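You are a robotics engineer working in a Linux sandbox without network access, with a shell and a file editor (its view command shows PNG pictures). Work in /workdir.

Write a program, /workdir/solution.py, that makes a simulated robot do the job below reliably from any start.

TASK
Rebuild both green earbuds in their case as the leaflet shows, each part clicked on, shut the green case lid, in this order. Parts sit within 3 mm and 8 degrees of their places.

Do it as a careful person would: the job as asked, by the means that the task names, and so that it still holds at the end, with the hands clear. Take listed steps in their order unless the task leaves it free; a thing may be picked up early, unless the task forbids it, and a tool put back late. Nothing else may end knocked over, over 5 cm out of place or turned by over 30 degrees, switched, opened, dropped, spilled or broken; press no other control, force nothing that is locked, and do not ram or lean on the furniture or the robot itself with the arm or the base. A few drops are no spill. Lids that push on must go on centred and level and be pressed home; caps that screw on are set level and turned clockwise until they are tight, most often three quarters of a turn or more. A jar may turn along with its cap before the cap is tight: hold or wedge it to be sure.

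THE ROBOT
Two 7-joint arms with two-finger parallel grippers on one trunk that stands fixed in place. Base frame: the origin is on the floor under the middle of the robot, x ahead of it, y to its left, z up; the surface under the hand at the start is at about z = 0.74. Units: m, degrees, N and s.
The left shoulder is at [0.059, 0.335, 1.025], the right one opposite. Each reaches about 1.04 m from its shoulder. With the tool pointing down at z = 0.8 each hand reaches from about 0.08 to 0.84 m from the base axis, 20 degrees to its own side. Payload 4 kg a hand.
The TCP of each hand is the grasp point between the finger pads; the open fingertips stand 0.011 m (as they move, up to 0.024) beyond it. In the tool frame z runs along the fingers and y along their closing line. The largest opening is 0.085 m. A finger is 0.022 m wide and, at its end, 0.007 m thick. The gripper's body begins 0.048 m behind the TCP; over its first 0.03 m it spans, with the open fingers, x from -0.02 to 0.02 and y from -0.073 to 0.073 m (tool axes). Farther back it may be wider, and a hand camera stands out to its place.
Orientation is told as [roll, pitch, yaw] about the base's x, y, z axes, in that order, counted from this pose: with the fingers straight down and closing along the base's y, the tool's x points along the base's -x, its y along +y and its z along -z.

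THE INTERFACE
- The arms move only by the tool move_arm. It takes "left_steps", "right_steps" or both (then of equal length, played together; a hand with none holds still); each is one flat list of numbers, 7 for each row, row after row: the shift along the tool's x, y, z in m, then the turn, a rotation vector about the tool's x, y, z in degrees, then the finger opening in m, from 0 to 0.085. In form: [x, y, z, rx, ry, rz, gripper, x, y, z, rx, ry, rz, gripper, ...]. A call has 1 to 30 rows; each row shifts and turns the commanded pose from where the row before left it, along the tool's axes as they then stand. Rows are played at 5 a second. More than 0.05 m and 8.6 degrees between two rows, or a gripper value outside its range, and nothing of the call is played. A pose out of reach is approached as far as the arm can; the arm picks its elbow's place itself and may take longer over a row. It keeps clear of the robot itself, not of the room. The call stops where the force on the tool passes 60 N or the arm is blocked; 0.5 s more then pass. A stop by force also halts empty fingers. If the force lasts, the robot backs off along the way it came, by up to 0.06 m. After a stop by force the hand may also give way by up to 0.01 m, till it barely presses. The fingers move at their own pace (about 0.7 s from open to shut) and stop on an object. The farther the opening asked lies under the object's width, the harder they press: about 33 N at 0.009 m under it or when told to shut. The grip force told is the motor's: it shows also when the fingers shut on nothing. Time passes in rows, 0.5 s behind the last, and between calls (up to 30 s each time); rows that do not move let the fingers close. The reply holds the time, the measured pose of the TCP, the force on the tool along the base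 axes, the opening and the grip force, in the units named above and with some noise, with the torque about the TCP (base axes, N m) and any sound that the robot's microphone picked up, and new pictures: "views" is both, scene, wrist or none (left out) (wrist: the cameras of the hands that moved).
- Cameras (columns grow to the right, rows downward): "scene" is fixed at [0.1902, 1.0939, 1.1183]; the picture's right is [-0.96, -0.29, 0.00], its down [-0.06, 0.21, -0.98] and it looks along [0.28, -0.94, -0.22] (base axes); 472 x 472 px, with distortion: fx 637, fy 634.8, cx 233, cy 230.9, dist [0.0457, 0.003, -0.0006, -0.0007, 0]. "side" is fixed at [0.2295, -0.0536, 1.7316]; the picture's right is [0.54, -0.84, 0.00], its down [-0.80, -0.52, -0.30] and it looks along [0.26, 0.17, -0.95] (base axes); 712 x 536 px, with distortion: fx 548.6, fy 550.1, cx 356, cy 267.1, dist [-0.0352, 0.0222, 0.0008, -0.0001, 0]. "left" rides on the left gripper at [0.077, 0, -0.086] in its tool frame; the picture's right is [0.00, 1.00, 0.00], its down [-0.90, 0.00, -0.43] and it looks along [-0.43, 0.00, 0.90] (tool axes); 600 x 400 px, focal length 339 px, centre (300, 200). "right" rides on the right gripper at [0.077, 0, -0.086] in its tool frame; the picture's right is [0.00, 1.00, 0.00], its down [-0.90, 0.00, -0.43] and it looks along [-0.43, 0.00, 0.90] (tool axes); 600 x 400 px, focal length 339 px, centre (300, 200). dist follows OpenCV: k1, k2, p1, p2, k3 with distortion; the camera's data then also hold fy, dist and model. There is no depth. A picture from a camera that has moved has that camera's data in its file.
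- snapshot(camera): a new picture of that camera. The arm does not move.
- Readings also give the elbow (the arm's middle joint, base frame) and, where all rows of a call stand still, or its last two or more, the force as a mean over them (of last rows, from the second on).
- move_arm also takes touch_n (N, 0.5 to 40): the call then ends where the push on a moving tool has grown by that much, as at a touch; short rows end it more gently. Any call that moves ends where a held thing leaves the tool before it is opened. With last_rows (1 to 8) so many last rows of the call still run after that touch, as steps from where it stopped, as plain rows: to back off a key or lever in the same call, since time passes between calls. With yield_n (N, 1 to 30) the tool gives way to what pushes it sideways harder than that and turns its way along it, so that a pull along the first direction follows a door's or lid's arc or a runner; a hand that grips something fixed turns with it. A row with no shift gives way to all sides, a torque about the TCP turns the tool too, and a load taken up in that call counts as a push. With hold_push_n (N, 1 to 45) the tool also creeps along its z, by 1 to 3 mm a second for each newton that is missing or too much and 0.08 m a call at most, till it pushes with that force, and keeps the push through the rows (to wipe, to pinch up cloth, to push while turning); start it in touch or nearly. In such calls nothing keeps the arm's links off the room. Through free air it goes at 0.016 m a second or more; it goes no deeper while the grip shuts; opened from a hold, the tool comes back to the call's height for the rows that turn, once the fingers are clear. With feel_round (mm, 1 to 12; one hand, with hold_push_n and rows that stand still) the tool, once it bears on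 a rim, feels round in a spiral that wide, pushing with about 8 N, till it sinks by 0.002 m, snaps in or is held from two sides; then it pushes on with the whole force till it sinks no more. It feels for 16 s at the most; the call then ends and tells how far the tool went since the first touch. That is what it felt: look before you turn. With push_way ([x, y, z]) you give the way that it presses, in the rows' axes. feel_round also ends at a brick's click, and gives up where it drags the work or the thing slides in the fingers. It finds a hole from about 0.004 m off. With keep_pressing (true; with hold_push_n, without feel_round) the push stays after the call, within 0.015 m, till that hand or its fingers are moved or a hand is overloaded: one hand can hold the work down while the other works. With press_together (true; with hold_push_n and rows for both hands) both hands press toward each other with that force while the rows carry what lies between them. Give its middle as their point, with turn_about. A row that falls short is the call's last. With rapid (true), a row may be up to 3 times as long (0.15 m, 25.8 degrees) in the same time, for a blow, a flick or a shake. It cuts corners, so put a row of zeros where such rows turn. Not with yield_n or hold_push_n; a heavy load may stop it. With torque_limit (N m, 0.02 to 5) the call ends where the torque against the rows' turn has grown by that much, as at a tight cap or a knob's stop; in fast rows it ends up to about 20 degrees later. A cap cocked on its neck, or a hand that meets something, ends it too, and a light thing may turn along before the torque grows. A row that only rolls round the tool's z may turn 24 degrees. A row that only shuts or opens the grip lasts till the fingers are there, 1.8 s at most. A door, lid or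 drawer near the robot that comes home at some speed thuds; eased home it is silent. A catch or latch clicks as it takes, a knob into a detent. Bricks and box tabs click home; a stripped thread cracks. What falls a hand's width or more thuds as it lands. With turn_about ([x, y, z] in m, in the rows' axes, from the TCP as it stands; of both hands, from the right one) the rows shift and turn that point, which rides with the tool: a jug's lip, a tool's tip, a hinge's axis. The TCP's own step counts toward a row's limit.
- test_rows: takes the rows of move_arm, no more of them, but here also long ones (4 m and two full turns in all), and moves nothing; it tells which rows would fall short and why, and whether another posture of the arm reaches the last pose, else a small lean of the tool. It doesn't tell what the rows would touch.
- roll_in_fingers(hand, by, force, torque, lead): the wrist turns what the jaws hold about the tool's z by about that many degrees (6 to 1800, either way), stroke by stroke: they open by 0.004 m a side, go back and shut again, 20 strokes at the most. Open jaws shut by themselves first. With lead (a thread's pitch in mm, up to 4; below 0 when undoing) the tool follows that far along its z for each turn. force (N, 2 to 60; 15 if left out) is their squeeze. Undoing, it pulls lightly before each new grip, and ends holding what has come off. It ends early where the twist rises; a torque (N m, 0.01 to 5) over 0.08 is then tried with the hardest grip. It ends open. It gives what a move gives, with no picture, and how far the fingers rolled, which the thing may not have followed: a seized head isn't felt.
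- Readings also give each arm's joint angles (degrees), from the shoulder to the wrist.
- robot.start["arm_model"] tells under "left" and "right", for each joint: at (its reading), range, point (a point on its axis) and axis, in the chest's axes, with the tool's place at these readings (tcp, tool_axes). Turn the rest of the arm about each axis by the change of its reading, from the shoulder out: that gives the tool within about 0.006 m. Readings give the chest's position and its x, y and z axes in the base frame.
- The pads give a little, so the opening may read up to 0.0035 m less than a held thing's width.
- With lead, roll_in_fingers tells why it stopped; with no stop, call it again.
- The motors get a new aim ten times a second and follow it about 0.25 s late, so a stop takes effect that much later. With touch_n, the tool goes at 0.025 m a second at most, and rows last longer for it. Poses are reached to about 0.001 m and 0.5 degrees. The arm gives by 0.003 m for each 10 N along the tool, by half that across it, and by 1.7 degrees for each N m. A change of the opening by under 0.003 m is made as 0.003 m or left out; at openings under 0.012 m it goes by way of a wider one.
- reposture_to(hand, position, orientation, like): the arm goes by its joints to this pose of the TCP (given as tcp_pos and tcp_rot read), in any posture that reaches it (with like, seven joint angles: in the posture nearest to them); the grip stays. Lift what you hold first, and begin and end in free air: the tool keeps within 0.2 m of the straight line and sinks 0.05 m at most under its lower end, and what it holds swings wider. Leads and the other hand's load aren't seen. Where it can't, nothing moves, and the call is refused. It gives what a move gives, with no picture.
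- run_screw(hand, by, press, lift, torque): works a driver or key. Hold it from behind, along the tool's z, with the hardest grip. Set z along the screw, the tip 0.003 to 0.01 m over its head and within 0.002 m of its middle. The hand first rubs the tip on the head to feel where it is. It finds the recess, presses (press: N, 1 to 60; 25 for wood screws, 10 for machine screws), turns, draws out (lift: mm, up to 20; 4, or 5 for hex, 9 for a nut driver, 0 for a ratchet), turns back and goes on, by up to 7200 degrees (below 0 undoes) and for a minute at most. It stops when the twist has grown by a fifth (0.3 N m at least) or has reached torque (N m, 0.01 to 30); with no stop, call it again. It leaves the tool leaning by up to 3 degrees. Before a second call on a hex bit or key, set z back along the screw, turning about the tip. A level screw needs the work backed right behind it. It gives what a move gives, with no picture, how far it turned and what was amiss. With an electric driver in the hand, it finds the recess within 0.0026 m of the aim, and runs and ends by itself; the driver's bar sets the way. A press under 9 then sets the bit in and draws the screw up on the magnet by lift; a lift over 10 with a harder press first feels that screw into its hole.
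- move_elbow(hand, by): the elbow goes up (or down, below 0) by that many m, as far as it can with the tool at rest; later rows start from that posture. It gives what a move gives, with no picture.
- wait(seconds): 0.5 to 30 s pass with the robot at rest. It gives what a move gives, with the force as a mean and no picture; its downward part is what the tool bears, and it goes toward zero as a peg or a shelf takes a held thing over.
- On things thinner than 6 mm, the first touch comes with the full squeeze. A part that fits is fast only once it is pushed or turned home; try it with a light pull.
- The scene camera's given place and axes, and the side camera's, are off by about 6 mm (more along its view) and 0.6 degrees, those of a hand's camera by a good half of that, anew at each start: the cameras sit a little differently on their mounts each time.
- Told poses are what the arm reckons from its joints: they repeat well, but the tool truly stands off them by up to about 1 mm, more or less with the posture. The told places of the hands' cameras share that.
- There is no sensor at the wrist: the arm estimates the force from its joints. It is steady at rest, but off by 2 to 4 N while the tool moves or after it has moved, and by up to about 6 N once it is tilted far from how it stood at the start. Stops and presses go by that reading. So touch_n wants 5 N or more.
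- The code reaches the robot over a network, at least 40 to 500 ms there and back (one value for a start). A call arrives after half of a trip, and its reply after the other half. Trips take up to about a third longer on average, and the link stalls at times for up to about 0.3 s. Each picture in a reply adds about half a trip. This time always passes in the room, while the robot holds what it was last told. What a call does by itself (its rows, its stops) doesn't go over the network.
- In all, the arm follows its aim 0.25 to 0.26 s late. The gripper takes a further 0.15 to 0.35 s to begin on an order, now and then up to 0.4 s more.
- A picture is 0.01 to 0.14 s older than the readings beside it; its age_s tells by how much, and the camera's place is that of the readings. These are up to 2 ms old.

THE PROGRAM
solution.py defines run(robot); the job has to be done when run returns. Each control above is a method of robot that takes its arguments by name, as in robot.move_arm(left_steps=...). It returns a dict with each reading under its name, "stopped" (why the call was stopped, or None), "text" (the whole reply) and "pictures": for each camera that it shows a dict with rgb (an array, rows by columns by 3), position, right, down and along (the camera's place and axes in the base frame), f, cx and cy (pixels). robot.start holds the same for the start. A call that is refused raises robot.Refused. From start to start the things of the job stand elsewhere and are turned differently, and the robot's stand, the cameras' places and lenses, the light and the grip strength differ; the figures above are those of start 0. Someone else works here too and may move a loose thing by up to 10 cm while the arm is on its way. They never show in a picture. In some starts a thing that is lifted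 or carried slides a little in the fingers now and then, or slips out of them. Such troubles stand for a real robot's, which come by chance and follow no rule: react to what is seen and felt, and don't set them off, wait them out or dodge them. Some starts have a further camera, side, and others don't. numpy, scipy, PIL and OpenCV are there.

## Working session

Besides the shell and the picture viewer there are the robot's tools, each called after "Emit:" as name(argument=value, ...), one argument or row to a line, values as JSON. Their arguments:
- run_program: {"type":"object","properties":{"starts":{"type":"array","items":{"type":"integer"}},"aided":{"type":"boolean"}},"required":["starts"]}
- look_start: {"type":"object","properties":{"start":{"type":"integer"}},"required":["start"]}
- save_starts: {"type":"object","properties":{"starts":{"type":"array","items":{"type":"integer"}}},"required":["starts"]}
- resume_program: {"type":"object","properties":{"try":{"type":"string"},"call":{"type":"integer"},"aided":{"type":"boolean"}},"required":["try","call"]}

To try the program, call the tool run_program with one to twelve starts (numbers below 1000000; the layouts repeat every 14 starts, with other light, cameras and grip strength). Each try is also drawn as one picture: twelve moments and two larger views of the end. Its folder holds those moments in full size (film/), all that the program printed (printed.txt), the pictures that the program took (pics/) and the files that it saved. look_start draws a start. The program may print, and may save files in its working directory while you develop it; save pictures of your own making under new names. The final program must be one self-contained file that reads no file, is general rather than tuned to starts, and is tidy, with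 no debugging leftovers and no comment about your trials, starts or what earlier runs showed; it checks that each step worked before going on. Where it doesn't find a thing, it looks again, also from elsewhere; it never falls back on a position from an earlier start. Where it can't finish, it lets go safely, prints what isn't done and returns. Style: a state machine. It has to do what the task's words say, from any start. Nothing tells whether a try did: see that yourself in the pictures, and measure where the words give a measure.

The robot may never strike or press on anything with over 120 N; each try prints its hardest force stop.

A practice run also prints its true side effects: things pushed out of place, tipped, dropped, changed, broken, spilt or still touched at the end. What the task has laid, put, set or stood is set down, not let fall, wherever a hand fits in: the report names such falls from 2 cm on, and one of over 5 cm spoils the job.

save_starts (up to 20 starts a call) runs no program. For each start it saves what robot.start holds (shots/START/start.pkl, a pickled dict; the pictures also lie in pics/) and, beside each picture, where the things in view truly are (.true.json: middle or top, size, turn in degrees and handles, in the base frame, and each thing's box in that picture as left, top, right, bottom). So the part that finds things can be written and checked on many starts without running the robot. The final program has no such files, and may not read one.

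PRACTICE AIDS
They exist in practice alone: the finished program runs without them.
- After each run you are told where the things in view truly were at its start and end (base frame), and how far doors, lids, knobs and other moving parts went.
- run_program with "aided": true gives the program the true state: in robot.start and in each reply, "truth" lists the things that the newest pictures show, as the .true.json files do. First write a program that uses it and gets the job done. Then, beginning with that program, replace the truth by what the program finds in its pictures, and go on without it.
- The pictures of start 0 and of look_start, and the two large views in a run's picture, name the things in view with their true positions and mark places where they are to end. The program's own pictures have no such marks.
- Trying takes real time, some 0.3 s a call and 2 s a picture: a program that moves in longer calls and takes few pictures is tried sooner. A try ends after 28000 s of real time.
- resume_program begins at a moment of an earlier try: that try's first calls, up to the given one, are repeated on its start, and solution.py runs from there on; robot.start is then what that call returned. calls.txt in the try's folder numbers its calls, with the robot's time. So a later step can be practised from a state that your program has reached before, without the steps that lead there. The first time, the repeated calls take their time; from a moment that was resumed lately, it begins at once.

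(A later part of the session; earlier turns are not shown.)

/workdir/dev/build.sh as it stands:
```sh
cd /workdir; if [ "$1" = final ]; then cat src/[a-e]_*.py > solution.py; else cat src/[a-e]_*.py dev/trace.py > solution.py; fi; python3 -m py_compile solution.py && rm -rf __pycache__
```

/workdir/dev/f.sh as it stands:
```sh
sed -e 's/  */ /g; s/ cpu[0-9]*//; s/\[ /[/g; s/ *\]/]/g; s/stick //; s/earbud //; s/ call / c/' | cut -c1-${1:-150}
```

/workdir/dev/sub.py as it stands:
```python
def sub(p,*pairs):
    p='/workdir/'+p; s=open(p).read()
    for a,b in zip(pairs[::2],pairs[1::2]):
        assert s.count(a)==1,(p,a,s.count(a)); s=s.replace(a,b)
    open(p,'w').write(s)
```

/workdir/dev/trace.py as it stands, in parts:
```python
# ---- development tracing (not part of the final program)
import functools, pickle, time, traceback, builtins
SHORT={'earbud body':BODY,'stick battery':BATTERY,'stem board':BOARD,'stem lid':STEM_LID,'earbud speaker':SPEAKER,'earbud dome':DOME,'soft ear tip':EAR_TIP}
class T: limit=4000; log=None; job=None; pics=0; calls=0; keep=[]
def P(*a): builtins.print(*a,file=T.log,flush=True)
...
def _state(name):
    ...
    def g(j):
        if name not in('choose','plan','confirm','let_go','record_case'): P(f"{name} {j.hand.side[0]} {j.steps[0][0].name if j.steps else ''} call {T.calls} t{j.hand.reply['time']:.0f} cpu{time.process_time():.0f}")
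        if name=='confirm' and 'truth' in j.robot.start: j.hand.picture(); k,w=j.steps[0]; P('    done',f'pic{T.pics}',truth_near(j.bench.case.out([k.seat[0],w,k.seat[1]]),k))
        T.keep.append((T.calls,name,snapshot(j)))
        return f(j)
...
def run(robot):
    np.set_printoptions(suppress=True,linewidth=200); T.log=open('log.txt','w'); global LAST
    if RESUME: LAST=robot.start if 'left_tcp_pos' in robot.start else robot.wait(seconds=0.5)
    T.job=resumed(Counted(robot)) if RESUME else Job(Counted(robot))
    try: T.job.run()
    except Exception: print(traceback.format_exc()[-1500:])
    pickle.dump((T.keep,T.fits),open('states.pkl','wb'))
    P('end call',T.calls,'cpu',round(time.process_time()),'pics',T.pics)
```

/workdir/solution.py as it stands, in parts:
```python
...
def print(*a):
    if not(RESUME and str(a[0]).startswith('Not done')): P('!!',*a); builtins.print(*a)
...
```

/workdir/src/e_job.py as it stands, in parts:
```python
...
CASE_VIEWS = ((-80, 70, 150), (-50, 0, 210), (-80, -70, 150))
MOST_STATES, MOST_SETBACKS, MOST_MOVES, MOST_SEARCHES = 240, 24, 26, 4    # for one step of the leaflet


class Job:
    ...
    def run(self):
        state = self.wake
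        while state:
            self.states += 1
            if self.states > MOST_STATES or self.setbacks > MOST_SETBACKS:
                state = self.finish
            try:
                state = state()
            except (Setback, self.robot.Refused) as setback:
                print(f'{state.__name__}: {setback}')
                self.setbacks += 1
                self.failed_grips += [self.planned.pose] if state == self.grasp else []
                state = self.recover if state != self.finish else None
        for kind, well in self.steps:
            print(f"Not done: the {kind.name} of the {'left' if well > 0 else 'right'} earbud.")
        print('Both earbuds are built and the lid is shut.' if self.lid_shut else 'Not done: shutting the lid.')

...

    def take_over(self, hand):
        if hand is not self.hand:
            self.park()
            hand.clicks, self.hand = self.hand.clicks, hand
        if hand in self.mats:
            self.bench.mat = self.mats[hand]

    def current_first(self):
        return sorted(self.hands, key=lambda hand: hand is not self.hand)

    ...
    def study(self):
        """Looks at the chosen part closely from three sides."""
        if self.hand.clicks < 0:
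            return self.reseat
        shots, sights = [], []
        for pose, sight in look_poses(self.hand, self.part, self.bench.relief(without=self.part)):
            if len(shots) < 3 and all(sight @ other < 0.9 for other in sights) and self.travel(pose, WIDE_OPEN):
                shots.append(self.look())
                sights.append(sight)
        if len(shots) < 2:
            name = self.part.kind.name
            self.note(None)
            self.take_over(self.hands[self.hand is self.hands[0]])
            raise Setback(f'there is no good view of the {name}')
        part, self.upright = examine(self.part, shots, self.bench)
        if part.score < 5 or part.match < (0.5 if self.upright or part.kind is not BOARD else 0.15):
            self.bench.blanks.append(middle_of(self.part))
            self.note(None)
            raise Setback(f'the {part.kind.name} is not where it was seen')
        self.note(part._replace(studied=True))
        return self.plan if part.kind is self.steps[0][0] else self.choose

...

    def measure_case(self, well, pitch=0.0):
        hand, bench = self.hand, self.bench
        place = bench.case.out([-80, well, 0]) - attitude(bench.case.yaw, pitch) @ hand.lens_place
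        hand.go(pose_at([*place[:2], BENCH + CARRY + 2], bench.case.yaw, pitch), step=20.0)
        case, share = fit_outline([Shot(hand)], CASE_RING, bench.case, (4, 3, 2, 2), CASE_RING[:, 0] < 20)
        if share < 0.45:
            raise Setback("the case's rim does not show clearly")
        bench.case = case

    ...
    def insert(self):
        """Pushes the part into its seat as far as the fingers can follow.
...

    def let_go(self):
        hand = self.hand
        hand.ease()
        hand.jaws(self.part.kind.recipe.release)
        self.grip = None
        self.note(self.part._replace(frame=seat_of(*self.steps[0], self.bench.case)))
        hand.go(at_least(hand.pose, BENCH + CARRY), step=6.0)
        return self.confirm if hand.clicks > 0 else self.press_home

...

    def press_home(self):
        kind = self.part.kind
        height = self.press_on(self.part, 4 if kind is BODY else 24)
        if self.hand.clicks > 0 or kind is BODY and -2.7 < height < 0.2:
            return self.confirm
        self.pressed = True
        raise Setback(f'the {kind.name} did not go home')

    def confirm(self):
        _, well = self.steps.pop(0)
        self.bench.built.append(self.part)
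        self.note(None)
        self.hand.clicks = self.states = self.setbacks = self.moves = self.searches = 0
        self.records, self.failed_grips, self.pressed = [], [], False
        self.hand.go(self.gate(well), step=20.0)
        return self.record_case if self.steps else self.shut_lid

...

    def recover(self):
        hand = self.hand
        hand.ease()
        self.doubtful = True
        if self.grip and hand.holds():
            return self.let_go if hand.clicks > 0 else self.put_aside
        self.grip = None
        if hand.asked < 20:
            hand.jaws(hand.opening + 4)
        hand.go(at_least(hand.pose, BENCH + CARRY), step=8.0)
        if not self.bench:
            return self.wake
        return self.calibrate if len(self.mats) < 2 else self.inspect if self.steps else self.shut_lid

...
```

```bash
cd /workdir && ls runs/065_start144 && sed -n '298,312p' runs/065_start144/calls.txt | cut -c1-330; grep -n -B6 -A10 "heard pop" runs/065_start153/log.txt | sh dev/f.sh 150
```

```text
calls.txt
film
film.png
log.txt
pics
printed.txt
solution.py
states.pkl
298 512.3 s move_arm
299 513.5 s test_rows
300 514.0 s test_rows
301 515.9 s move_arm
302 517.2 s move_arm
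303 522.5 s move_arm
304 523.7 s move_arm
305 525.5 s move_arm
306 527.6 s move_arm
307 528.9 s move_arm
308 530.6 s move_arm
309 532.3 s move_arm
310 533.6 s move_arm
311 535.1 s move_arm
312 535.6 s test_rows
297- outline [0.3 -0.] 0.0 0.98 pic212
298- touch [-10.8 14. 17.6] y0 p0 f4.5 o17.3 g9 
299- outline [0.2 0.2] 0.2 0.99 pic213
300- touch [-10.6 -13.2 16.4] y0 p0 f6.3 o16.9 g8 
301- outline [0.3 0.2] 0.1 0.97 pic214
302- touch [-10.7 13.9 17.6] y0 p0 f4.3 o16.9 g8 
303: heard pop c1440 [-10.5 14.5 16.9] y-0 p-0 f15.3
304- heard snap, snap c1441 [-10.7 14.5 15.8] y-0 p-0 f17.7
305- press [-10.7 14.5 15.8] y-0 p-0 f17.7 o16.9 g8 snap, snap <snap>
306- jaws 23.5 [-10.9 14. 15.7] y0 p0 f2.4 o23.0 g0 
307-study l dome c1459 t1186
308- seen dome [57.4 223.9 6.2] y0 t0 s223 m0.98 True 3 pic220 
309- grip left [57.4 223.9 3.3] y0 p0 o28.0 sq14.0 floor 740.0 held [0. 0. 3.3] -> False
310-grasp l dome c1472 t2305
311- shifted m0.99 s231 [0.26 -0.1] pic221
312- touch [58. 223.8 -0.6] y-0 p-0 f4.4 o28.4 g0 
313- jaws 14.0 [57.6 223.7 3.6] y0 p0 f1.7 o16.9 g7 
```

```bash
cd /workdir && grep -n "call 1459" runs/065_start153/log.txt; python3 - <<'E'
import sys; sys.path.insert(0,'dev')
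from sub import sub
sub('src/e_job.py',
"""            except (Setback, self.robot.Refused) as setback:
                print(f'{state.__name__}: {setback}')
                self.setbacks += 1
                self.failed_grips += [self.planned.pose] if state == self.grasp else []
""",
"""            except (Setback, self.robot.Refused, *UNREADABLE) as setback:
                print(f'{state.__name__}: {setback}')
                self.setbacks += 1
                if state == self.grasp:
                    self.failed_grips.append(self.planned.pose)
""",
"""# for one step of the leaflet
""","""# for one step of the leaflet
UNREADABLE = (ValueError, IndexError, cv2.error)    # raised by a fit to a picture that shows nothing of use
""",
"""            self.take_over(self.hands[self.hand is self.hands[0]])
""","""            self.take_over(self.current_first()[1])
""",
"""    def take_over(self, hand):
""",'''    def take_over(self, hand):
        """Lets this hand work from now on; the other one gets out of its way."""
''',
"""    def measure_case(self, well, pitch=0.0):
""",'''    def measure_case(self, well, pitch=0.0):
        """Measures the case anew in the arm's present posture, from just above it."""
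''',
"""    def let_go(self):
""",'''    def let_go(self):
        """Leaves the part in its seat and lifts the fingers off."""
''',
"""    def press_home(self):
""",'''    def press_home(self):
        """Presses the part until it clicks; a body has no catch, and only has to lie low enough."""
''',
"""    def confirm(self):
""",'''    def confirm(self):
        """Ticks off a step of the leaflet."""
''',
"""    def recover(self):
""",'''    def recover(self):
        """Gets the hand free and up, and decides where to go on."""
''')
E
sh dev/build.sh final; awk 'length>120{print FILENAME":"FNR": "length}' solution.py; grep -n "#" solution.py | grep -v -- "# ---"
```

```text
307:study l dome call 1459 t1186 cpu125
19:TIP = 24.6                  # shut fingertips beyond the TCP
25:YAW_RANGE = (-20.0, 285.0)  # of the left hand; the right one mirrors it
88:        self.clicks = 0     # catches heard to take, less those heard to let go
89:        self.sunk = 0.0     # how far the aim lies under the fingertips while they bear on something
264:STEEL, FOIL, COPPER = 8, 9, 10      # these look pale, light and golden only where they face up
410:# How a part is held to go in: the openings before, on and after it, the height of the fingertips
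411:# over its foot, the lean of the tool, how far short of home it may rest once it has found its seat,
412:# and the force with which it is pushed in while still held.
423:MATCHED = (STEM_LID, DOME)  # each of these clicks on only one of the two earbuds
982:        self.blanks = []    # places where a close look found no part
1026:CARRY = 38.0                # height of the fingertips over the bench on the way
1027:GATE = np.array([-75.0, 0.0, CARRY])    # in front of the case, in its frame
1341:MOST_STATES, MOST_SETBACKS, MOST_MOVES, MOST_SEARCHES = 240, 24, 26, 4    # for one step of the leaflet
1342:UNREADABLE = (ValueError, IndexError, cv2.error)    # raised by a fit to a picture that shows nothing of use
```

Emit:
run_program(
  starts=[143,145,146,148,149,150,151,152,167,158,155,154],
)

```text
start 143: the program ran to its end; ended at 2093 s after 1282 calls; force stops 0; side effects: none; picture: runs/066_start143/film.png
truly, at the start (base frame, m): earbud body middle [0.701, 0.049, 0.746], turned -66.0 degrees; earbud body middle [0.51, -0.093, 0.742], turned 155.0 degrees; stick battery middle [0.606, 0.082, 0.746], turned -73.0 degrees; stem board middle [0.634, 0.015, 0.746], turned -97.0 degrees; stem lid middle [0.659, 0.007, 0.749], turned -98.0 degrees; earbud speaker middle [0.786, 0.067, 0.743], turned -172.0 degrees; earbud dome middle [0.76, -0.085, 0.747], turned 15.0 degrees; soft ear tip middle [0.702, -0.136, 0.748], turned -27.0 degrees; stick battery middle [0.578, -0.094, 0.746], turned -104.0 degrees; stem board middle [0.634, -0.183, 0.745], turned -70.0 degrees; stem lid middle [0.61, -0.143, 0.747], turned -120.0 degrees; earbud speaker middle [0.528, -0.025, 0.743], turned -53.0 degrees; earbud dome middle [0.583,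 0.011, 0.751], turned 138.0 degrees; soft ear tip middle [0.569, -0.034, 0.748], turned 40.0 degrees; green case lid middle [0.711, -0.07, 0.777], turned to 106.0 degrees (shut 0.0, open 106.0); green earbud case middle [0.658, -0.07, 0.748], turned -90.0 degrees
truly, at the end (base frame, m): earbud body middle [0.648, 0.079, 0.747], turned -175.0 degrees; earbud body middle [0.66, -0.055, 0.751], turned -180.0 degrees; stick battery middle [0.606, 0.082, 0.746], turned -73.0 degrees; stem board middle [0.634, 0.015, 0.746], turned -97.0 degrees; stem lid middle [0.659, 0.007, 0.749], turned -98.0 degrees; earbud speaker middle [0.786, 0.067, 0.743], turned -172.0 degrees; earbud dome middle [0.76, -0.085, 0.747], turned 15.0 degrees; soft ear tip middle [0.702, -0.136, 0.748], turned -27.0 degrees; stick battery middle [0.578, -0.094, 0.746], turned -104.0 degrees; stem board middle [0.634, -0.183, 0.745], turned -70.0 degrees; stem lid middle [0.61, -0.143, 0.747], turned -120.0 degrees; earbud speaker middle [0.528, -0.025, 0.743], turned -53.0 degrees; earbud dome middle [0.583, 0.011, 0.751], turned 138.0 degrees; soft ear tip middle [0.569, -0.034, 0.748], turned 40.0 degrees; green case lid middle [0.712, -0.069, 0.777], turned to 106.0 degrees (shut 0.0, open 106.0); purple lead middle [0.52, -0.444, 0.742]
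truly, parts that move: green case lid turns from 0 (shut) to 106 (open) degrees: 106 at the start, 106 to 106 on the way, 106 at the end
grasp: the earbud body has moved
Not done: the earbud body of the right earbud.
Not done: the stick battery of the left earbud.
Not done: the stick battery of the right earbud.
Not done: the stem board of the left earbud.
Not done: the stem board of the right earbud.
Not done: the stem lid of the left earbud.
Not done: the stem lid of the right earbud.
Not done: the speaker of the left earbud.
Not done: the speaker of the right earbud.
Not done: the dome of the left earbud.
Not done: the dome of the right earbud.
Not done: the ear tip of the left earbud.
Not done: the ear tip of the right earbud.
Not done: shutting the lid.

start 145: the program ran to its end; ended at 2148 s after 1372 calls; force stops 0; side effects: none; picture: runs/066_start145/film.png
truly, at the start (base frame, m): earbud body middle [0.678, 0.214, 0.747], turned 15.0 degrees; earbud body middle [0.454, -0.117, 0.742], turned -34.0 degrees; stick battery middle [0.568, 0.184, 0.746], turned -70.0 degrees; stem board middle [0.615, 0.105, 0.747], turned -83.0 degrees; stem lid middle [0.649, 0.15, 0.747], turned -100.0 degrees; earbud speaker middle [0.449, 0.108, 0.743], turned 87.0 degrees; earbud dome middle [0.499, 0.173, 0.75], turned -72.0 degrees; soft ear tip middle [0.555, 0.089, 0.748], turned -170.0 degrees; stick battery middle [0.531, 0.02, 0.746], turned -113.0 degrees; stem board middle [0.611, -0.039, 0.748], turned -118.0 degrees; stem lid middle [0.533, -0.031, 0.747], turned -79.0 degrees; earbud speaker middle [0.612, 0.19, 0.747], turned 138.0 degrees; earbud dome middle [0.664, -0.205, 0.747], turned 69.0 degrees; soft ear tip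 middle [0.653, -0.107, 0.748], turned 32.0 degrees; green case lid middle [0.661, 0.03, 0.777], turned to 106.0 degrees (shut 0.0, open 106.0); purple wide plug middle [0.581, -0.318, 0.744], turned -90.0 degrees
truly, at the end (base frame, m): earbud body middle [0.61, 0.018, 0.751], turned -180.0 degrees; earbud body middle [0.609, 0.045, 0.751], turned -180.0 degrees; stick battery middle [0.619, 0.045, 0.753], turned 180.0 degrees; stem board middle [0.619, 0.018, 0.756], turned -179.0 degrees; stem lid middle [0.619, 0.018, 0.756], turned 180.0 degrees; earbud speaker middle [0.597, 0.044, 0.755], turned 87.0 degrees; earbud dome middle [0.597, 0.018, 0.761], turned -73.0 degrees; soft ear tip middle [0.597, 0.018, 0.767], turned -170.0 degrees; stick battery middle [0.619, 0.018, 0.753], turned -180.0 degrees; stem board middle [0.619, 0.045, 0.756], turned 180.0 degrees; stem lid middle [0.619, 0.045, 0.756], turned -179.0 degrees; earbud speaker middle [0.597, 0.018, 0.755], turned 138.0 degrees; earbud dome middle [0.597, 0.044, 0.761], turned 71.0 degrees; soft ear tip middle [0.597, 0.044, 0.767], turned 56.0 degrees; green case lid middle [0.608, 0.031, 0.768], turned to -0.0 degrees (shut 0.0, open 106.0); orange lead middle [0.47, -0.462, 0.742]
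truly, parts that move: green case lid turns from 0 (shut) to 106 (open) degrees: 106 at the start, -0 to 106.1 on the way, -0 at the end
grasp: the part slipped from the fingers
set_down: the part slipped from the fingers
Both earbuds are built and the lid is shut.

start 146: the program ran to its end; ended at 1746 s after 1260 calls; force stops 0; side effects: none; picture: runs/066_start146/film.png
truly, at the start (base frame, m): earbud body middle [0.548, 0.001, 0.746], turned -165.0 degrees; earbud body middle [0.464, 0.113, 0.742], turned -85.0 degrees; stick battery middle [0.644, -0.009, 0.746], turned -113.0 degrees; stem board middle [0.619, 0.091, 0.745], turned -102.0 degrees; stem lid middle [0.641, 0.044, 0.747], turned -96.0 degrees; earbud speaker middle [0.699, -0.037, 0.743], turned -84.0 degrees; earbud dome middle [0.402, -0.025, 0.747], turned 165.0 degrees; soft ear tip middle [0.54, -0.058, 0.748], turned -157.0 degrees; stick battery middle [0.529, -0.187, 0.747], turned -87.0 degrees; stem board middle [0.598, -0.132, 0.747], turned -83.0 degrees; stem lid middle [0.643, -0.193, 0.747], turned -104.0 degrees; earbud speaker middle [0.697, -0.29, 0.743], turned -58.0 degrees; earbud dome middle [0.458, -0.042, 0.747], turned 27.0 degrees; soft ear tip middle [0.533, -0.122, 0.748], turned -130.0 degrees; green case lid middle [0.661, -0.07, 0.777], turned to 106.0 degrees (shut 0.0, open 106.0); green earbud case middle [0.608, -0.07, 0.748], turned -90.0 degrees
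truly, at the end (base frame, m): earbud body middle [0.61, -0.083, 0.751], turned -179.0 degrees; earbud body middle [0.61, -0.056, 0.751], turned -180.0 degrees; stick battery middle [0.619, -0.083, 0.753], turned 0.0 degrees; stem board middle [0.619, -0.056, 0.756], turned 179.0 degrees; stem lid middle [0.619, -0.083, 0.756], turned -179.0 degrees; earbud speaker middle [0.597, -0.083, 0.755], turned -82.0 degrees; earbud dome middle [0.597, -0.083, 0.761], turned 166.0 degrees; soft ear tip middle [0.597, -0.083, 0.767], turned -156.0 degrees; stick battery middle [0.619, -0.056, 0.753], turned -1.0 degrees; stem board middle [0.619, -0.083, 0.756], turned 2.0 degrees; stem lid middle [0.619, -0.056, 0.756], turned 0.0 degrees; earbud speaker middle [0.597, -0.056, 0.755], turned -57.0 degrees; earbud dome middle [0.597, -0.056, 0.761], turned 28.0 degrees; soft ear tip middle [0.597, -0.056, 0.767], turned -131.0 degrees; green case lid middle [0.609, -0.07, 0.768], turned to -0.0 degrees (shut 0.0, open 106.0); purple lead middle [0.47, -0.444, 0.742]
truly, parts that move: green case lid turns from 0 (shut) to 106 (open) degrees: 106 at the start, -0 to 106 on the way, -0 at the end
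set_down: the part slipped from the fingers
Both earbuds are built and the lid is shut.

start 148: the program ran to its end; ended at 2532 s after 1657 calls; force stops 0; side effects: none; picture: runs/066_start148/film.png
truly, at the start (base frame, m): earbud body middle [0.483, -0.179, 0.746], turned -30.0 degrees; earbud body middle [0.375, 0.013, 0.742], turned -54.0 degrees; stick battery middle [0.491, -0.081, 0.746], turned -69.0 degrees; stem board middle [0.519, -0.061, 0.745], turned -81.0 degrees; stem lid middle [0.554, -0.038, 0.748], turned -69.0 degrees; earbud speaker middle [0.36, 0.101, 0.743], turned 106.0 degrees; earbud dome middle [0.652, -0.198, 0.747], turned -170.0 degrees; soft ear tip middle [0.602, -0.028, 0.748], turned 118.0 degrees; stick battery middle [0.602, -0.226, 0.746], turned -57.0 degrees; stem board middle [0.537, -0.196, 0.747], turned -80.0 degrees; stem lid middle [0.587, -0.273, 0.747], turned -81.0 degrees; earbud speaker middle [0.404, -0.344, 0.743], turned 94.0 degrees; earbud dome middle [0.595, 0.034, 0.751], turned 25.0 degrees; soft ear tip middle [0.492, 0.005, 0.748], turned 27.0 degrees; green case lid middle [0.611, -0.12, 0.777], turned to 106.0 degrees (shut 0.0, open 106.0); purple wide plug middle [0.531, -0.468, 0.744], turned -90.0 degrees
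truly, at the end (base frame, m): earbud body middle [0.56, -0.133, 0.751], turned -180.0 degrees; earbud body middle [0.56, -0.106, 0.751], turned 180.0 degrees; stick battery middle [0.57, -0.106, 0.753], turned 0.0 degrees; stem board middle [0.569, -0.133, 0.756], turned 0.0 degrees; stem lid middle [0.569, -0.133, 0.756], turned -179.0 degrees; earbud speaker middle [0.547, -0.106, 0.755], turned 105.0 degrees; earbud dome middle [0.547, -0.133, 0.761], turned -164.0 degrees; soft ear tip middle [0.547, -0.133, 0.767], turned 115.0 degrees; stick battery middle [0.569, -0.133, 0.753], turned 0.0 degrees; stem board middle [0.57, -0.106, 0.756], turned 0.0 degrees; stem lid middle [0.569, -0.106, 0.756], turned -180.0 degrees; earbud speaker middle [0.547, -0.133, 0.755], turned 95.0 degrees; earbud dome middle [0.547, -0.106, 0.761], turned 24.0 degrees; soft ear tip middle [0.547, -0.106, 0.767], turned 144.0 degrees; green case lid middle [0.559, -0.12, 0.768], turned to -0.0 degrees (shut 0.0, open 106.0); purple lead middle [0.42, -0.494, 0.742]
truly, parts that move: green case lid turns from 0 (shut) to 106 (open) degrees: 106 at the start, -0 to 106 on the way, -0 at the end
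grasp: the fingers missed the stem board
set_down: the part slipped from the fingers
press_home: the stem lid did not go home
take_out: the fingers missed the stem lid
recover: the part slipped from the fingers
put_aside: the part slipped from the fingers
set_down: the part slipped from the fingers
Both earbuds are built and the lid is shut.

start 149: the program ran to its end; ended at 2059 s after 1475 calls; force stops 0; side effects: none; picture: runs/066_start149/film.png
truly, at the start (base frame, m): earbud body middle [0.388, -0.018, 0.742], turned -6.0 degrees; earbud body middle [0.617, 0.182, 0.746], turned -27.0 degrees; stick battery middle [0.534, 0.149, 0.749], turned -105.0 degrees; stem board middle [0.479, 0.073, 0.745], turned -113.0 degrees; stem lid middle [0.491, 0.132, 0.747], turned -90.0 degrees; earbud speaker middle [0.586, 0.137, 0.747], turned -1.0 degrees; earbud dome middle [0.456, 0.118, 0.751], turned 41.0 degrees; soft ear tip middle [0.585, 0.309, 0.744], turned -71.0 degrees; stick battery middle [0.48, -0.037, 0.747], turned -89.0 degrees; stem board middle [0.55, 0.008, 0.747], turned -103.0 degrees; stem lid middle [0.496, 0.011, 0.747], turned -88.0 degrees; earbud speaker middle [0.403, 0.145, 0.743], turned -54.0 degrees; earbud dome middle [0.556, -0.148, 0.747], turned -108.0 degrees; soft ear tip middle [0.603, -0.059, 0.748], turned -163.0 degrees; green case lid middle [0.611, 0.08, 0.777], turned to 106.0 degrees (shut 0.0, open 106.0); purple wide plug middle [0.531, -0.268, 0.744], turned -90.0 degrees
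truly, at the end (base frame, m): earbud body middle [0.56, 0.093, 0.751], turned -179.0 degrees; earbud body middle [0.56, 0.066, 0.751], turned -180.0 degrees; stick battery middle [0.569, 0.093, 0.753], turned -178.0 degrees; stem board middle [0.569, 0.093, 0.756], turned -179.0 degrees; stem lid middle [0.569, 0.093, 0.756], turned -179.0 degrees; earbud speaker middle [0.547, 0.066, 0.754], turned -139.0 degrees; earbud dome middle [0.547, 0.093, 0.761], turned 15.0 degrees; soft ear tip middle [0.547, 0.093, 0.767], turned -71.0 degrees; stick battery middle [0.57, 0.066, 0.753], turned 1.0 degrees; stem board middle [0.57, 0.066, 0.756], turned 0.0 degrees; stem lid middle [0.569, 0.066, 0.756], turned -179.0 degrees; earbud speaker middle [0.547, 0.093, 0.755], turned -54.0 degrees; earbud dome middle [0.547, 0.066, 0.761], turned -107.0 degrees; soft ear tip middle [0.547, 0.066, 0.767], turned -168.0 degrees; green case lid middle [0.558, 0.08, 0.768], turned to -0.0 degrees (shut 0.0, open 106.0); orange lead middle [0.42, -0.412, 0.742]
truly, parts that move: green case lid turns from 0 (shut) to 106 (open) degrees: 106 at the start, -0 to 106 on the way, -0 at the end
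grasp: the earbud body has moved
insert: the part slipped from the fingers
Both earbuds are built and the lid is shut.

start 150: the program ran to its end; ended at 1746 s after 1198 calls; force stops 0; side effects: none; picture: runs/066_start150/film.png
truly, at the start (base frame, m): earbud body middle [0.525, 0.134, 0.745], turned 107.0 degrees; earbud body middle [0.458, -0.024, 0.742], turned 177.0 degrees; stick battery middle [0.54, -0.014, 0.746], turned -94.0 degrees; stem board middle [0.549, 0.06, 0.745], turned -101.0 degrees; stem lid middle [0.603, 0.036, 0.747], turned -73.0 degrees; earbud speaker middle [0.475, -0.132, 0.743], turned -125.0 degrees; earbud dome middle [0.587, 0.086, 0.751], turned -66.0 degrees; soft ear tip middle [0.62, 0.151, 0.744], turned 133.0 degrees; stick battery middle [0.641, -0.177, 0.746], turned -95.0 degrees; stem board middle [0.586, -0.15, 0.747], turned -107.0 degrees; stem lid middle [0.607, -0.218, 0.747], turned -85.0 degrees; earbud speaker middle [0.562, -0.276, 0.743], turned 132.0 degrees; earbud dome middle [0.538, -0.165, 0.751], turned -137.0 degrees; soft ear tip middle [0.413, -0.159, 0.744], turned -97.0 degrees; green case lid middle [0.661, -0.07, 0.777], turned to 106.0 degrees (shut 0.0, open 106.0); purple lead middle [0.47, -0.444, 0.742]
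truly, at the end (base frame, m): earbud body middle [0.616, -0.021, 0.746], turned 179.0 degrees; earbud body middle [0.61, -0.083, 0.751], turned -179.0 degrees; stick battery middle [0.626, -0.021, 0.748], turned 179.0 degrees; stem board middle [0.613, -0.095, 0.75], turned -180.0 degrees; stem lid middle [0.603, 0.036, 0.747], turned -73.0 degrees; earbud speaker middle [0.475, -0.132, 0.743], turned -125.0 degrees; earbud dome middle [0.587, 0.086, 0.751], turned -66.0 degrees; soft ear tip middle [0.62, 0.151, 0.744], turned 133.0 degrees; stick battery middle [0.619, -0.083, 0.753], turned 1.0 degrees; stem board middle [0.626, -0.021, 0.751], turned -1.0 degrees; stem lid middle [0.607, -0.218, 0.747], turned -85.0 degrees; earbud speaker middle [0.562, -0.276, 0.743], turned 132.0 degrees; earbud dome middle [0.538, -0.165, 0.751], turned -137.0 degrees; soft ear tip middle [0.413, -0.159, 0.744], turned -97.0 degrees; green case lid middle [0.662, -0.069, 0.777], turned to 106.0 degrees (shut 0.0, open 106.0); purple lead middle [0.47, -0.444, 0.742]
truly, parts that move: green case lid turns from 0 (shut) to 106 (open) degrees: 106 at the start, 94.6 to 106 on the way, 106 at the end
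press_home: the stem board did not go home
sweep: the fingers cannot get at the stem board
sweep: the fingers cannot get at the stem board
sweep: the fingers cannot get at the stem board
sweep: the fingers cannot get at the stem board
Not done: the stem board of the right earbud.
Not done: the stem lid of the left earbud.
Not done: the stem lid of the right earbud.
Not done: the speaker of the left earbud.
Not done: the speaker of the right earbud.
Not done: the dome of the left earbud.
Not done: the dome of the right earbud.
Not done: the ear tip of the left earbud.
Not done: the ear tip of the right earbud.
Not done: shutting the lid.

start 151: the program ran to its end; ended at 2050 s after 1336 calls; force stops 0; side effects: none; picture: runs/066_start151/film.png
truly, at the start (base frame, m): earbud body middle [0.445, 0.135, 0.745], turned -36.0 degrees; earbud body middle [0.666, -0.088, 0.742], turned -85.0 degrees; stick battery middle [0.597, 0.094, 0.746], turned -54.0 degrees; stem board middle [0.522, 0.059, 0.745], turned -94.0 degrees; stem lid middle [0.57, 0.044, 0.749], turned -95.0 degrees; earbud speaker middle [0.483, -0.097, 0.747], turned -98.0 degrees; earbud dome middle [0.448, -0.149, 0.749], turned 17.0 degrees; soft ear tip middle [0.463, 0.22, 0.744], turned 115.0 degrees; stick battery middle [0.521, -0.082, 0.746], turned -91.0 degrees; stem board middle [0.528, -0.148, 0.749], turned -81.0 degrees; stem lid middle [0.572, -0.124, 0.747], turned -69.0 degrees; earbud speaker middle [0.666, -0.197, 0.743], turned 35.0 degrees; earbud dome middle [0.378, -0.172, 0.747], turned -53.0 degrees; soft ear tip middle [0.485, 0.072, 0.748], turned -163.0 degrees; green case lid middle [0.611, -0.02, 0.777], turned to 106.0 degrees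 (shut 0.0, open 106.0); purple wide plug middle [0.531, -0.368, 0.744], turned -90.0 degrees
truly, at the end (base frame, m): earbud body middle [0.56, -0.006, 0.751], turned 180.0 degrees; earbud body middle [0.56, -0.033, 0.751], turned 180.0 degrees; stick battery middle [0.569, -0.033, 0.753], turned 0.0 degrees; stem board middle [0.569, -0.033, 0.756], turned 180.0 degrees; stem lid middle [0.57, -0.006, 0.756], turned -1.0 degrees; earbud speaker middle [0.548, -0.006, 0.755], turned -143.0 degrees; earbud dome middle [0.548, -0.006, 0.761], turned -165.0 degrees; soft ear tip middle [0.547, -0.033, 0.767], turned 105.0 degrees; stick battery middle [0.57, -0.006, 0.753], turned -1.0 degrees; stem board middle [0.57, -0.006, 0.756], turned 179.0 degrees; stem lid middle [0.569, -0.033, 0.756], turned 0.0 degrees; earbud speaker middle [0.547, -0.033, 0.755], turned 35.0 degrees; earbud dome middle [0.547, -0.033, 0.761], turned -51.0 degrees; soft ear tip middle [0.548, -0.006, 0.767], turned -72.0 degrees; green case lid middle [0.559, -0.02, 0.768], turned to -0.0 degrees (shut 0.0, open 106.0); purple lead middle [0.42, -0.394, 0.742]
truly, parts that move: green case lid turns from 0 (shut) to 106 (open) degrees: 106 at the start, -0 to 106 on the way, -0 at the end
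grasp: the stem board has moved
Both earbuds are built and the lid is shut.

start 152: the program ran to its end; ended at 2053 s after 1465 calls; force stops 0; side effects: none; picture: runs/066_start152/film.png
truly, at the start (base frame, m): earbud body middle [0.621, -0.124, 0.746], turned -54.0 degrees; earbud body middle [0.653, 0.215, 0.742], turned -178.0 degrees; stick battery middle [0.522, 0.042, 0.746], turned -65.0 degrees; stem board middle [0.485, 0.006, 0.745], turned -115.0 degrees; stem lid middle [0.577, 0.107, 0.747], turned -65.0 degrees; earbud speaker middle [0.657, 0.083, 0.743], turned 101.0 degrees; earbud dome middle [0.504, -0.09, 0.751], turned -19.0 degrees; soft ear tip middle [0.484, -0.151, 0.748], turned 130.0 degrees; stick battery middle [0.549, -0.092, 0.748], turned -117.0 degrees; stem board middle [0.576, -0.102, 0.746], turned -89.0 degrees; stem lid middle [0.585, -0.179, 0.747], turned -90.0 degrees; earbud speaker middle [0.374, -0.024, 0.743], turned 80.0 degrees; earbud dome middle [0.622, 0.133, 0.751], turned -169.0 degrees; soft ear tip middle [0.656, -0.252, 0.744], turned -7.0 degrees; green case lid middle [0.611, -0.02, 0.777], turned to 106.0 degrees (shut 0.0, open 106.0); purple wide plug middle [0.531, -0.368, 0.744], turned -90.0 degrees
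truly, at the end (base frame, m): earbud body middle [0.56, -0.033, 0.751], turned -179.0 degrees; earbud body middle [0.56, -0.006, 0.751], turned 180.0 degrees; stick battery middle [0.57, -0.033, 0.753], turned 1.0 degrees; stem board middle [0.57, -0.006, 0.756], turned -1.0 degrees; stem lid middle [0.57, -0.033, 0.756], turned -179.0 degrees; earbud speaker middle [0.548, -0.033, 0.755], turned 101.0 degrees; earbud dome middle [0.548, -0.033, 0.761], turned -18.0 degrees; soft ear tip middle [0.547, -0.006, 0.767], turned -125.0 degrees; stick battery middle [0.57, -0.006, 0.753], turned 0.0 degrees; stem board middle [0.57, -0.033, 0.756], turned 1.0 degrees; stem lid middle [0.569, -0.006, 0.756], turned 0.0 degrees; earbud speaker middle [0.547, -0.006, 0.755], turned 79.0 degrees; earbud dome middle [0.547, -0.006, 0.761], turned -164.0 degrees; soft ear tip middle [0.548, -0.033, 0.767], turned 38.0 degrees; green case lid middle [0.559, -0.02, 0.768], turned to -0.0 degrees (shut 0.0, open 106.0); purple lead middle [0.42, -0.394, 0.742]
truly, parts that move: green case lid turns from 0 (shut) to 106 (open) degrees: 106 at the start, -0 to 106.1 on the way, -0 at the end
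set_down: the part slipped from the fingers
grasp: the fingers missed the stem lid
recover: the part slipped from the fingers
Both earbuds are built and the lid is shut.

start 167: the program did not end by itself; ended at 873 s after 510 calls; force stops 0; side effects: none; picture: runs/066_start167/film.png
truly, at the start (base frame, m): earbud body middle [0.676, -0.035, 0.746], turned 134.0 degrees; earbud body middle [0.439, -0.122, 0.742], turned 116.0 degrees; stick battery middle [0.536, -0.033, 0.746], turned -75.0 degrees; stem board middle [0.611, -0.007, 0.748], turned -93.0 degrees; stem lid middle [0.624, 0.054, 0.747], turned -120.0 degrees; earbud speaker middle [0.567, 0.084, 0.747], turned 113.0 degrees; earbud dome middle [0.665, 0.154, 0.747], turned 172.0 degrees; soft ear tip middle [0.504, 0.151, 0.744], turned 115.0 degrees; stick battery middle [0.539, -0.233, 0.746], turned -89.0 degrees; stem board middle [0.566, -0.176, 0.749], turned -67.0 degrees; stem lid middle [0.619, -0.207, 0.747], turned -58.0 degrees; earbud speaker middle [0.746, -0.115, 0.743], turned 102.0 degrees; earbud dome middle [0.537, 0.018, 0.751], turned -5.0 degrees; soft ear tip middle [0.556, -0.115, 0.748], turned -102.0 degrees; green case lid middle [0.661, -0.07, 0.777], turned to 106.0 degrees (shut 0.0, open 106.0); purple wide plug middle [0.581, -0.418, 0.744], turned -90.0 degrees
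truly, at the end (base frame, m): earbud body middle [0.579, -0.219, 0.747], turned -178.0 degrees; earbud body middle [0.609, -0.056, 0.751], turned -180.0 degrees; stick battery middle [0.536, -0.033, 0.746], turned -75.0 degrees; stem board middle [0.659, 0.049, 0.745], turned -84.0 degrees; stem lid middle [0.624, 0.054, 0.747], turned -120.0 degrees; earbud speaker middle [0.567, 0.084, 0.747], turned 113.0 degrees; earbud dome middle [0.665, 0.154, 0.747], turned 172.0 degrees; soft ear tip middle [0.504, 0.151, 0.744], turned 115.0 degrees; stick battery middle [0.539, -0.233, 0.746], turned -89.0 degrees; stem board middle [0.566, -0.176, 0.749], turned -67.0 degrees; stem lid middle [0.619, -0.207, 0.747], turned -58.0 degrees; earbud speaker middle [0.746, -0.115, 0.743], turned 102.0 degrees; earbud dome middle [0.537, 0.018, 0.751], turned -5.0 degrees; soft ear tip middle [0.556, -0.115, 0.748], turned -102.0 degrees; green case lid middle [0.662, -0.069, 0.777], turned to 106.0 degrees (shut 0.0, open 106.0); green earbud case middle [0.608, -0.069, 0.748], turned -90.0 degrees
truly, parts that move: green case lid turns from 0 (shut) to 106 (open) degrees: 106 at the start, 106 to 106 on the way, 106 at the end
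grasp: the fingers missed the earbud body
grasp: the part slipped from the fingers
grasp: the part slipped from the fingers
set_down: the part slipped from the fingers

start 158: the program ran to its end; ended at 2508 s after 1625 calls; force stops 0; side effects: none; picture: runs/066_start158/film.png
truly, at the start (base frame, m): earbud body middle [0.661, -0.15, 0.742], turned 86.0 degrees; earbud body middle [0.457, -0.092, 0.746], turned -18.0 degrees; stick battery middle [0.594, 0.142, 0.746], turned -105.0 degrees; stem board middle [0.504, 0.141, 0.745], turned -70.0 degrees; stem lid middle [0.568, 0.235, 0.747], turned -111.0 degrees; earbud speaker middle [0.624, 0.139, 0.747], turned 4.0 degrees; earbud dome middle [0.495, 0.099, 0.751], turned 70.0 degrees; soft ear tip middle [0.455, 0.054, 0.748], turned -99.0 degrees; stick battery middle [0.539, 0.018, 0.748], turned -64.0 degrees; stem board middle [0.519, -0.024, 0.747], turned -102.0 degrees; stem lid middle [0.581, -0.043, 0.747], turned -99.0 degrees; earbud speaker middle [0.423, 0.051, 0.743], turned 140.0 degrees; earbud dome middle [0.47, 0.015, 0.751], turned 121.0 degrees; soft ear tip middle [0.419, 0.102, 0.744], turned -80.0 degrees; green case lid middle [0.611, 0.08, 0.777], turned to 106.0 degrees (shut 0.0, open 106.0); purple wide plug middle [0.531, -0.268, 0.744], turned -90.0 degrees
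truly, at the end (base frame, m): earbud body middle [0.56, 0.067, 0.751], turned -180.0 degrees; earbud body middle [0.56, 0.094, 0.751], turned -180.0 degrees; stick battery middle [0.57, 0.067, 0.753], turned 0.0 degrees; stem board middle [0.57, 0.094, 0.756], turned 178.0 degrees; stem lid middle [0.57, 0.067, 0.756], turned -180.0 degrees; earbud speaker middle [0.547, 0.068, 0.754], turned -55.0 degrees; earbud dome middle [0.548, 0.067, 0.761], turned 72.0 degrees; soft ear tip middle [0.548, 0.094, 0.767], turned -105.0 degrees; stick battery middle [0.57, 0.094, 0.753], turned -1.0 degrees; stem board middle [0.57, 0.067, 0.756], turned 179.0 degrees; stem lid middle [0.57, 0.094, 0.756], turned -180.0 degrees; earbud speaker middle [0.548, 0.094, 0.755], turned 141.0 degrees; earbud dome middle [0.548, 0.094, 0.761], turned 62.0 degrees; soft ear tip middle [0.548, 0.067, 0.767], turned -93.0 degrees; green case lid middle [0.559, 0.08, 0.768], turned to -0.0 degrees (shut 0.0, open 106.0); orange lead middle [0.42, -0.412, 0.742]
truly, parts that move: green case lid turns from 0 (shut) to 106 (open) degrees: 106 at the start, 0 to 106 on the way, -0 at the end
grasp: the fingers missed the stem board
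grasp: the fingers missed the stem lid
grasp: the part slipped from the fingers
bring: the ear tip has slid in the fingers
Both earbuds are built and the lid is shut.

start 155: the program ran to its end; ended at 2393 s after 1393 calls; force stops 0; side effects: none; picture: runs/066_start155/film.png
truly, at the start (base frame, m): earbud body middle [0.389, -0.254, 0.742], turned -175.0 degrees; earbud body middle [0.583, -0.386, 0.742], turned 37.0 degrees; stick battery middle [0.587, 0.039, 0.746], turned -63.0 degrees; stem board middle [0.57, -0.017, 0.745], turned -85.0 degrees; stem lid middle [0.485, -0.102, 0.747], turned -94.0 degrees; earbud speaker middle [0.342, -0.193, 0.743], turned -131.0 degrees; earbud dome middle [0.669, 0.111, 0.747], turned 68.0 degrees; soft ear tip middle [0.384, 0.0, 0.744], turned -31.0 degrees; stick battery middle [0.498, -0.226, 0.746], turned -98.0 degrees; stem board middle [0.566, -0.191, 0.748], turned -68.0 degrees; stem lid middle [0.575, -0.262, 0.747], turned -79.0 degrees; earbud speaker middle [0.491, -0.17, 0.747], turned 84.0 degrees; earbud dome middle [0.639, -0.01, 0.749], turned 52.0 degrees; soft ear tip middle [0.41, -0.195, 0.744], turned -171.0 degrees; green case lid middle [0.611, -0.12, 0.777], turned to 106.0 degrees (shut 0.0, open 106.0); green earbud case middle [0.558, -0.12, 0.748], turned -90.0 degrees
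truly, at the end (base frame, m): earbud body middle [0.56, -0.106, 0.751], turned 180.0 degrees; earbud body middle [0.559, -0.133, 0.751], turned -180.0 degrees; stick battery middle [0.57, -0.106, 0.753], turned 179.0 degrees; stem board middle [0.569, -0.133, 0.756], turned -179.0 degrees; stem lid middle [0.569, -0.106, 0.756], turned 0.0 degrees; earbud speaker middle [0.547, -0.107, 0.755], turned -147.0 degrees; earbud dome middle [0.547, -0.106, 0.761], turned 71.0 degrees; soft ear tip middle [0.547, -0.133, 0.767], turned -57.0 degrees; stick battery middle [0.569, -0.133, 0.753], turned 1.0 degrees; stem board middle [0.57, -0.106, 0.756], turned 178.0 degrees; stem lid middle [0.569, -0.133, 0.756], turned 0.0 degrees; earbud speaker middle [0.546, -0.133, 0.754], turned 83.0 degrees; earbud dome middle [0.547, -0.133, 0.761], turned -132.0 degrees; soft ear tip middle [0.547, -0.106, 0.767], turned 174.0 degrees; green case lid middle [0.559, -0.12, 0.768], turned to -0.0 degrees (shut 0.0, open 106.0); purple lead middle [0.42, -0.494, 0.742]
truly, parts that move: green case lid turns from 0 (shut) to 106 (open) degrees: 106 at the start, 0 to 106 on the way, -0 at the end
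grasp: the part slipped from the fingers
study: the stick battery is not where it was seen
bring: the ear tip has slid in the fingers
Both earbuds are built and the lid is shut.

start 154: the program ran to its end; ended at 1887 s after 1303 calls; force stops 0; side effects: none; picture: runs/066_start154/film.png
truly, at the start (base frame, m): earbud body middle [0.527, -0.205, 0.742], turned -73.0 degrees; earbud body middle [0.477, 0.048, 0.742], turned -10.0 degrees; stick battery middle [0.561, 0.088, 0.746], turned -75.0 degrees; stem board middle [0.542, 0.152, 0.747], turned -94.0 degrees; stem lid middle [0.628, 0.174, 0.747], turned -110.0 degrees; earbud speaker middle [0.408, 0.044, 0.743], turned 81.0 degrees; earbud dome middle [0.446, 0.21, 0.747], turned 100.0 degrees; soft ear tip middle [0.625, -0.362, 0.745], turned -27.0 degrees; stick battery middle [0.553, -0.023, 0.746], turned -110.0 degrees; stem board middle [0.587, -0.052, 0.747], turned -106.0 degrees; stem lid middle [0.647, -0.059, 0.747], turned -109.0 degrees; earbud speaker middle [0.538, 0.016, 0.747], turned -101.0 degrees; earbud dome middle [0.448, -0.016, 0.747], turned -56.0 degrees; soft ear tip middle [0.701, -0.007, 0.744], turned 163.0 degrees; green case lid middle [0.661, 0.03, 0.777], turned to 106.0 degrees (shut 0.0, open 106.0); purple lead middle [0.47, -0.344, 0.742]
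truly, at the end (base frame, m): earbud body middle [0.61, 0.017, 0.751], turned 180.0 degrees; earbud body middle [0.61, 0.045, 0.751], turned -179.0 degrees; stick battery middle [0.62, 0.017, 0.753], turned 0.0 degrees; stem board middle [0.62, 0.017, 0.756], turned 0.0 degrees; stem lid middle [0.619, 0.017, 0.756], turned 180.0 degrees; earbud speaker middle [0.597, 0.044, 0.755], turned 80.0 degrees; earbud dome middle [0.597, 0.017, 0.761], turned 105.0 degrees; soft ear tip middle [0.597, 0.044, 0.767], turned -33.0 degrees; stick battery middle [0.62, 0.045, 0.753], turned -1.0 degrees; stem board middle [0.62, 0.045, 0.756], turned 1.0 degrees; stem lid middle [0.619, 0.045, 0.756], turned 0.0 degrees; earbud speaker middle [0.597, 0.017, 0.755], turned -102.0 degrees; earbud dome middle [0.597, 0.044, 0.761], turned -57.0 degrees; soft ear tip middle [0.597, 0.017, 0.767], turned -177.0 degrees; green case lid middle [0.609, 0.031, 0.768], turned to -0.0 degrees (shut 0.0, open 106.0); orange lead middle [0.47, -0.462, 0.742]
truly, parts that move: green case lid turns from 0 (shut) to 106 (open) degrees: 106 at the start, 0 to 106 on the way, -0 at the end
Both earbuds are built and the lid is shut.
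```

```bash
cd /workdir; tail -5 runs/066_start167/printed.txt | cut -c1-300; tail -25 runs/066_start167/calls.txt | tr '\n' ';'; ls runs/066_start167; ls runs/066_start167/pics | tail -3; dmesg 2>/dev/null | tail -3; free -m; df -h /workdir | tail -1
```

```text
grasp: the fingers missed the earbud body
grasp: the part slipped from the fingers
grasp: the part slipped from the fingers
set_down: the part slipped from the fingers
486 813.9 s test_rows;487 817.1 s move_arm;488 818.0 s move_arm;489 818.3 s test_rows;490 820.3 s move_arm;491 821.2 s move_arm;492 821.5 s test_rows;493 823.5 s move_arm;494 824.4 s move_arm;495 854.6 s test_rows;496 857.0 s move_arm;497 857.9 s move_arm;498 858.2 s test_rows;499 860.1 s move_arm;500 860.9 s move_arm;501 861.5 s test_rows;502 862.5 s move_arm;503 865.0 s move_arm;504 865.9 s move_arm;505 866.6 s test_rows;506 866.8 s test_rows;507 868.6 s move_arm;508 869.6 s move_arm;509 872.1 s move_arm;510 873.0 s move_arm;calls.txt
film
film.png
pics
printed.txt
solution.py
559_right.png
565_right.json
565_right.png
               total        used        free      shared  buff/cache   available
Mem:            3984         337        3534          13         355        3647
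Swap:              0           0           0
/dev/vda        252G  7.1G   75G   9% /
```

View /workdir/runs/066_start150/film.png

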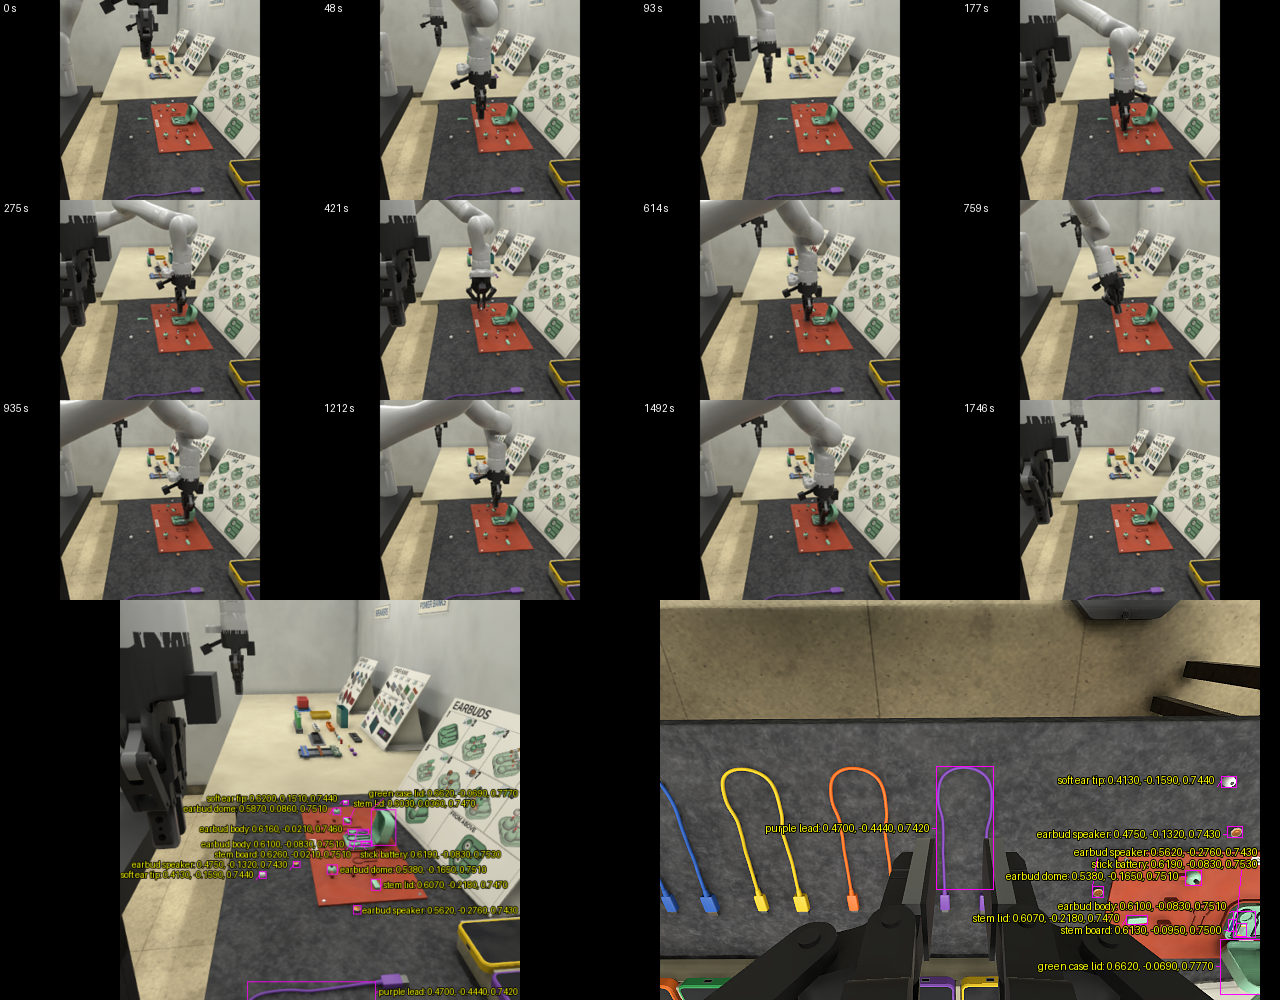

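```bash
cd /workdir && cp solution.py /tmp/final_066.py && python3 - <<'E'
import sys; sys.path.insert(0,'dev')
from sub import sub
sub('dev/trace.py',"cpu{time.process_time():.0f}\")","cpu{time.process_time():.0f} mem{resource.getrusage(0).ru_maxrss>>10}\")",
"import functools, pickle,","import resource, faulthandler, functools, pickle,",
"T.log=open('log.txt','w');","T.log=open('log.txt','w'); faulthandler.enable(T.log); P('limits',resource.getrlimit(resource.RLIMIT_AS),resource.getrlimit(resource.RLIMIT_CPU));",
"    if name not in('choose','plan',","    if name=='plan' and j.moves>2: pickle.dump((T.keep,T.fits),open('states.pkl','wb'))\n        if name not in('choose','plan',")
E
grep -n "moves>2" -A1 dev/trace.py | cut -c1-120; sh dev/build.sh
```

```text
44:        if name=='plan' and j.moves>2: pickle.dump((T.keep,T.fits),open('states.pkl','wb'))
45-        if name not in('choose','plan','confirm','let_go','record_case'): P(f"{name} {j.hand.side[0]} {j.steps[0][0].
```

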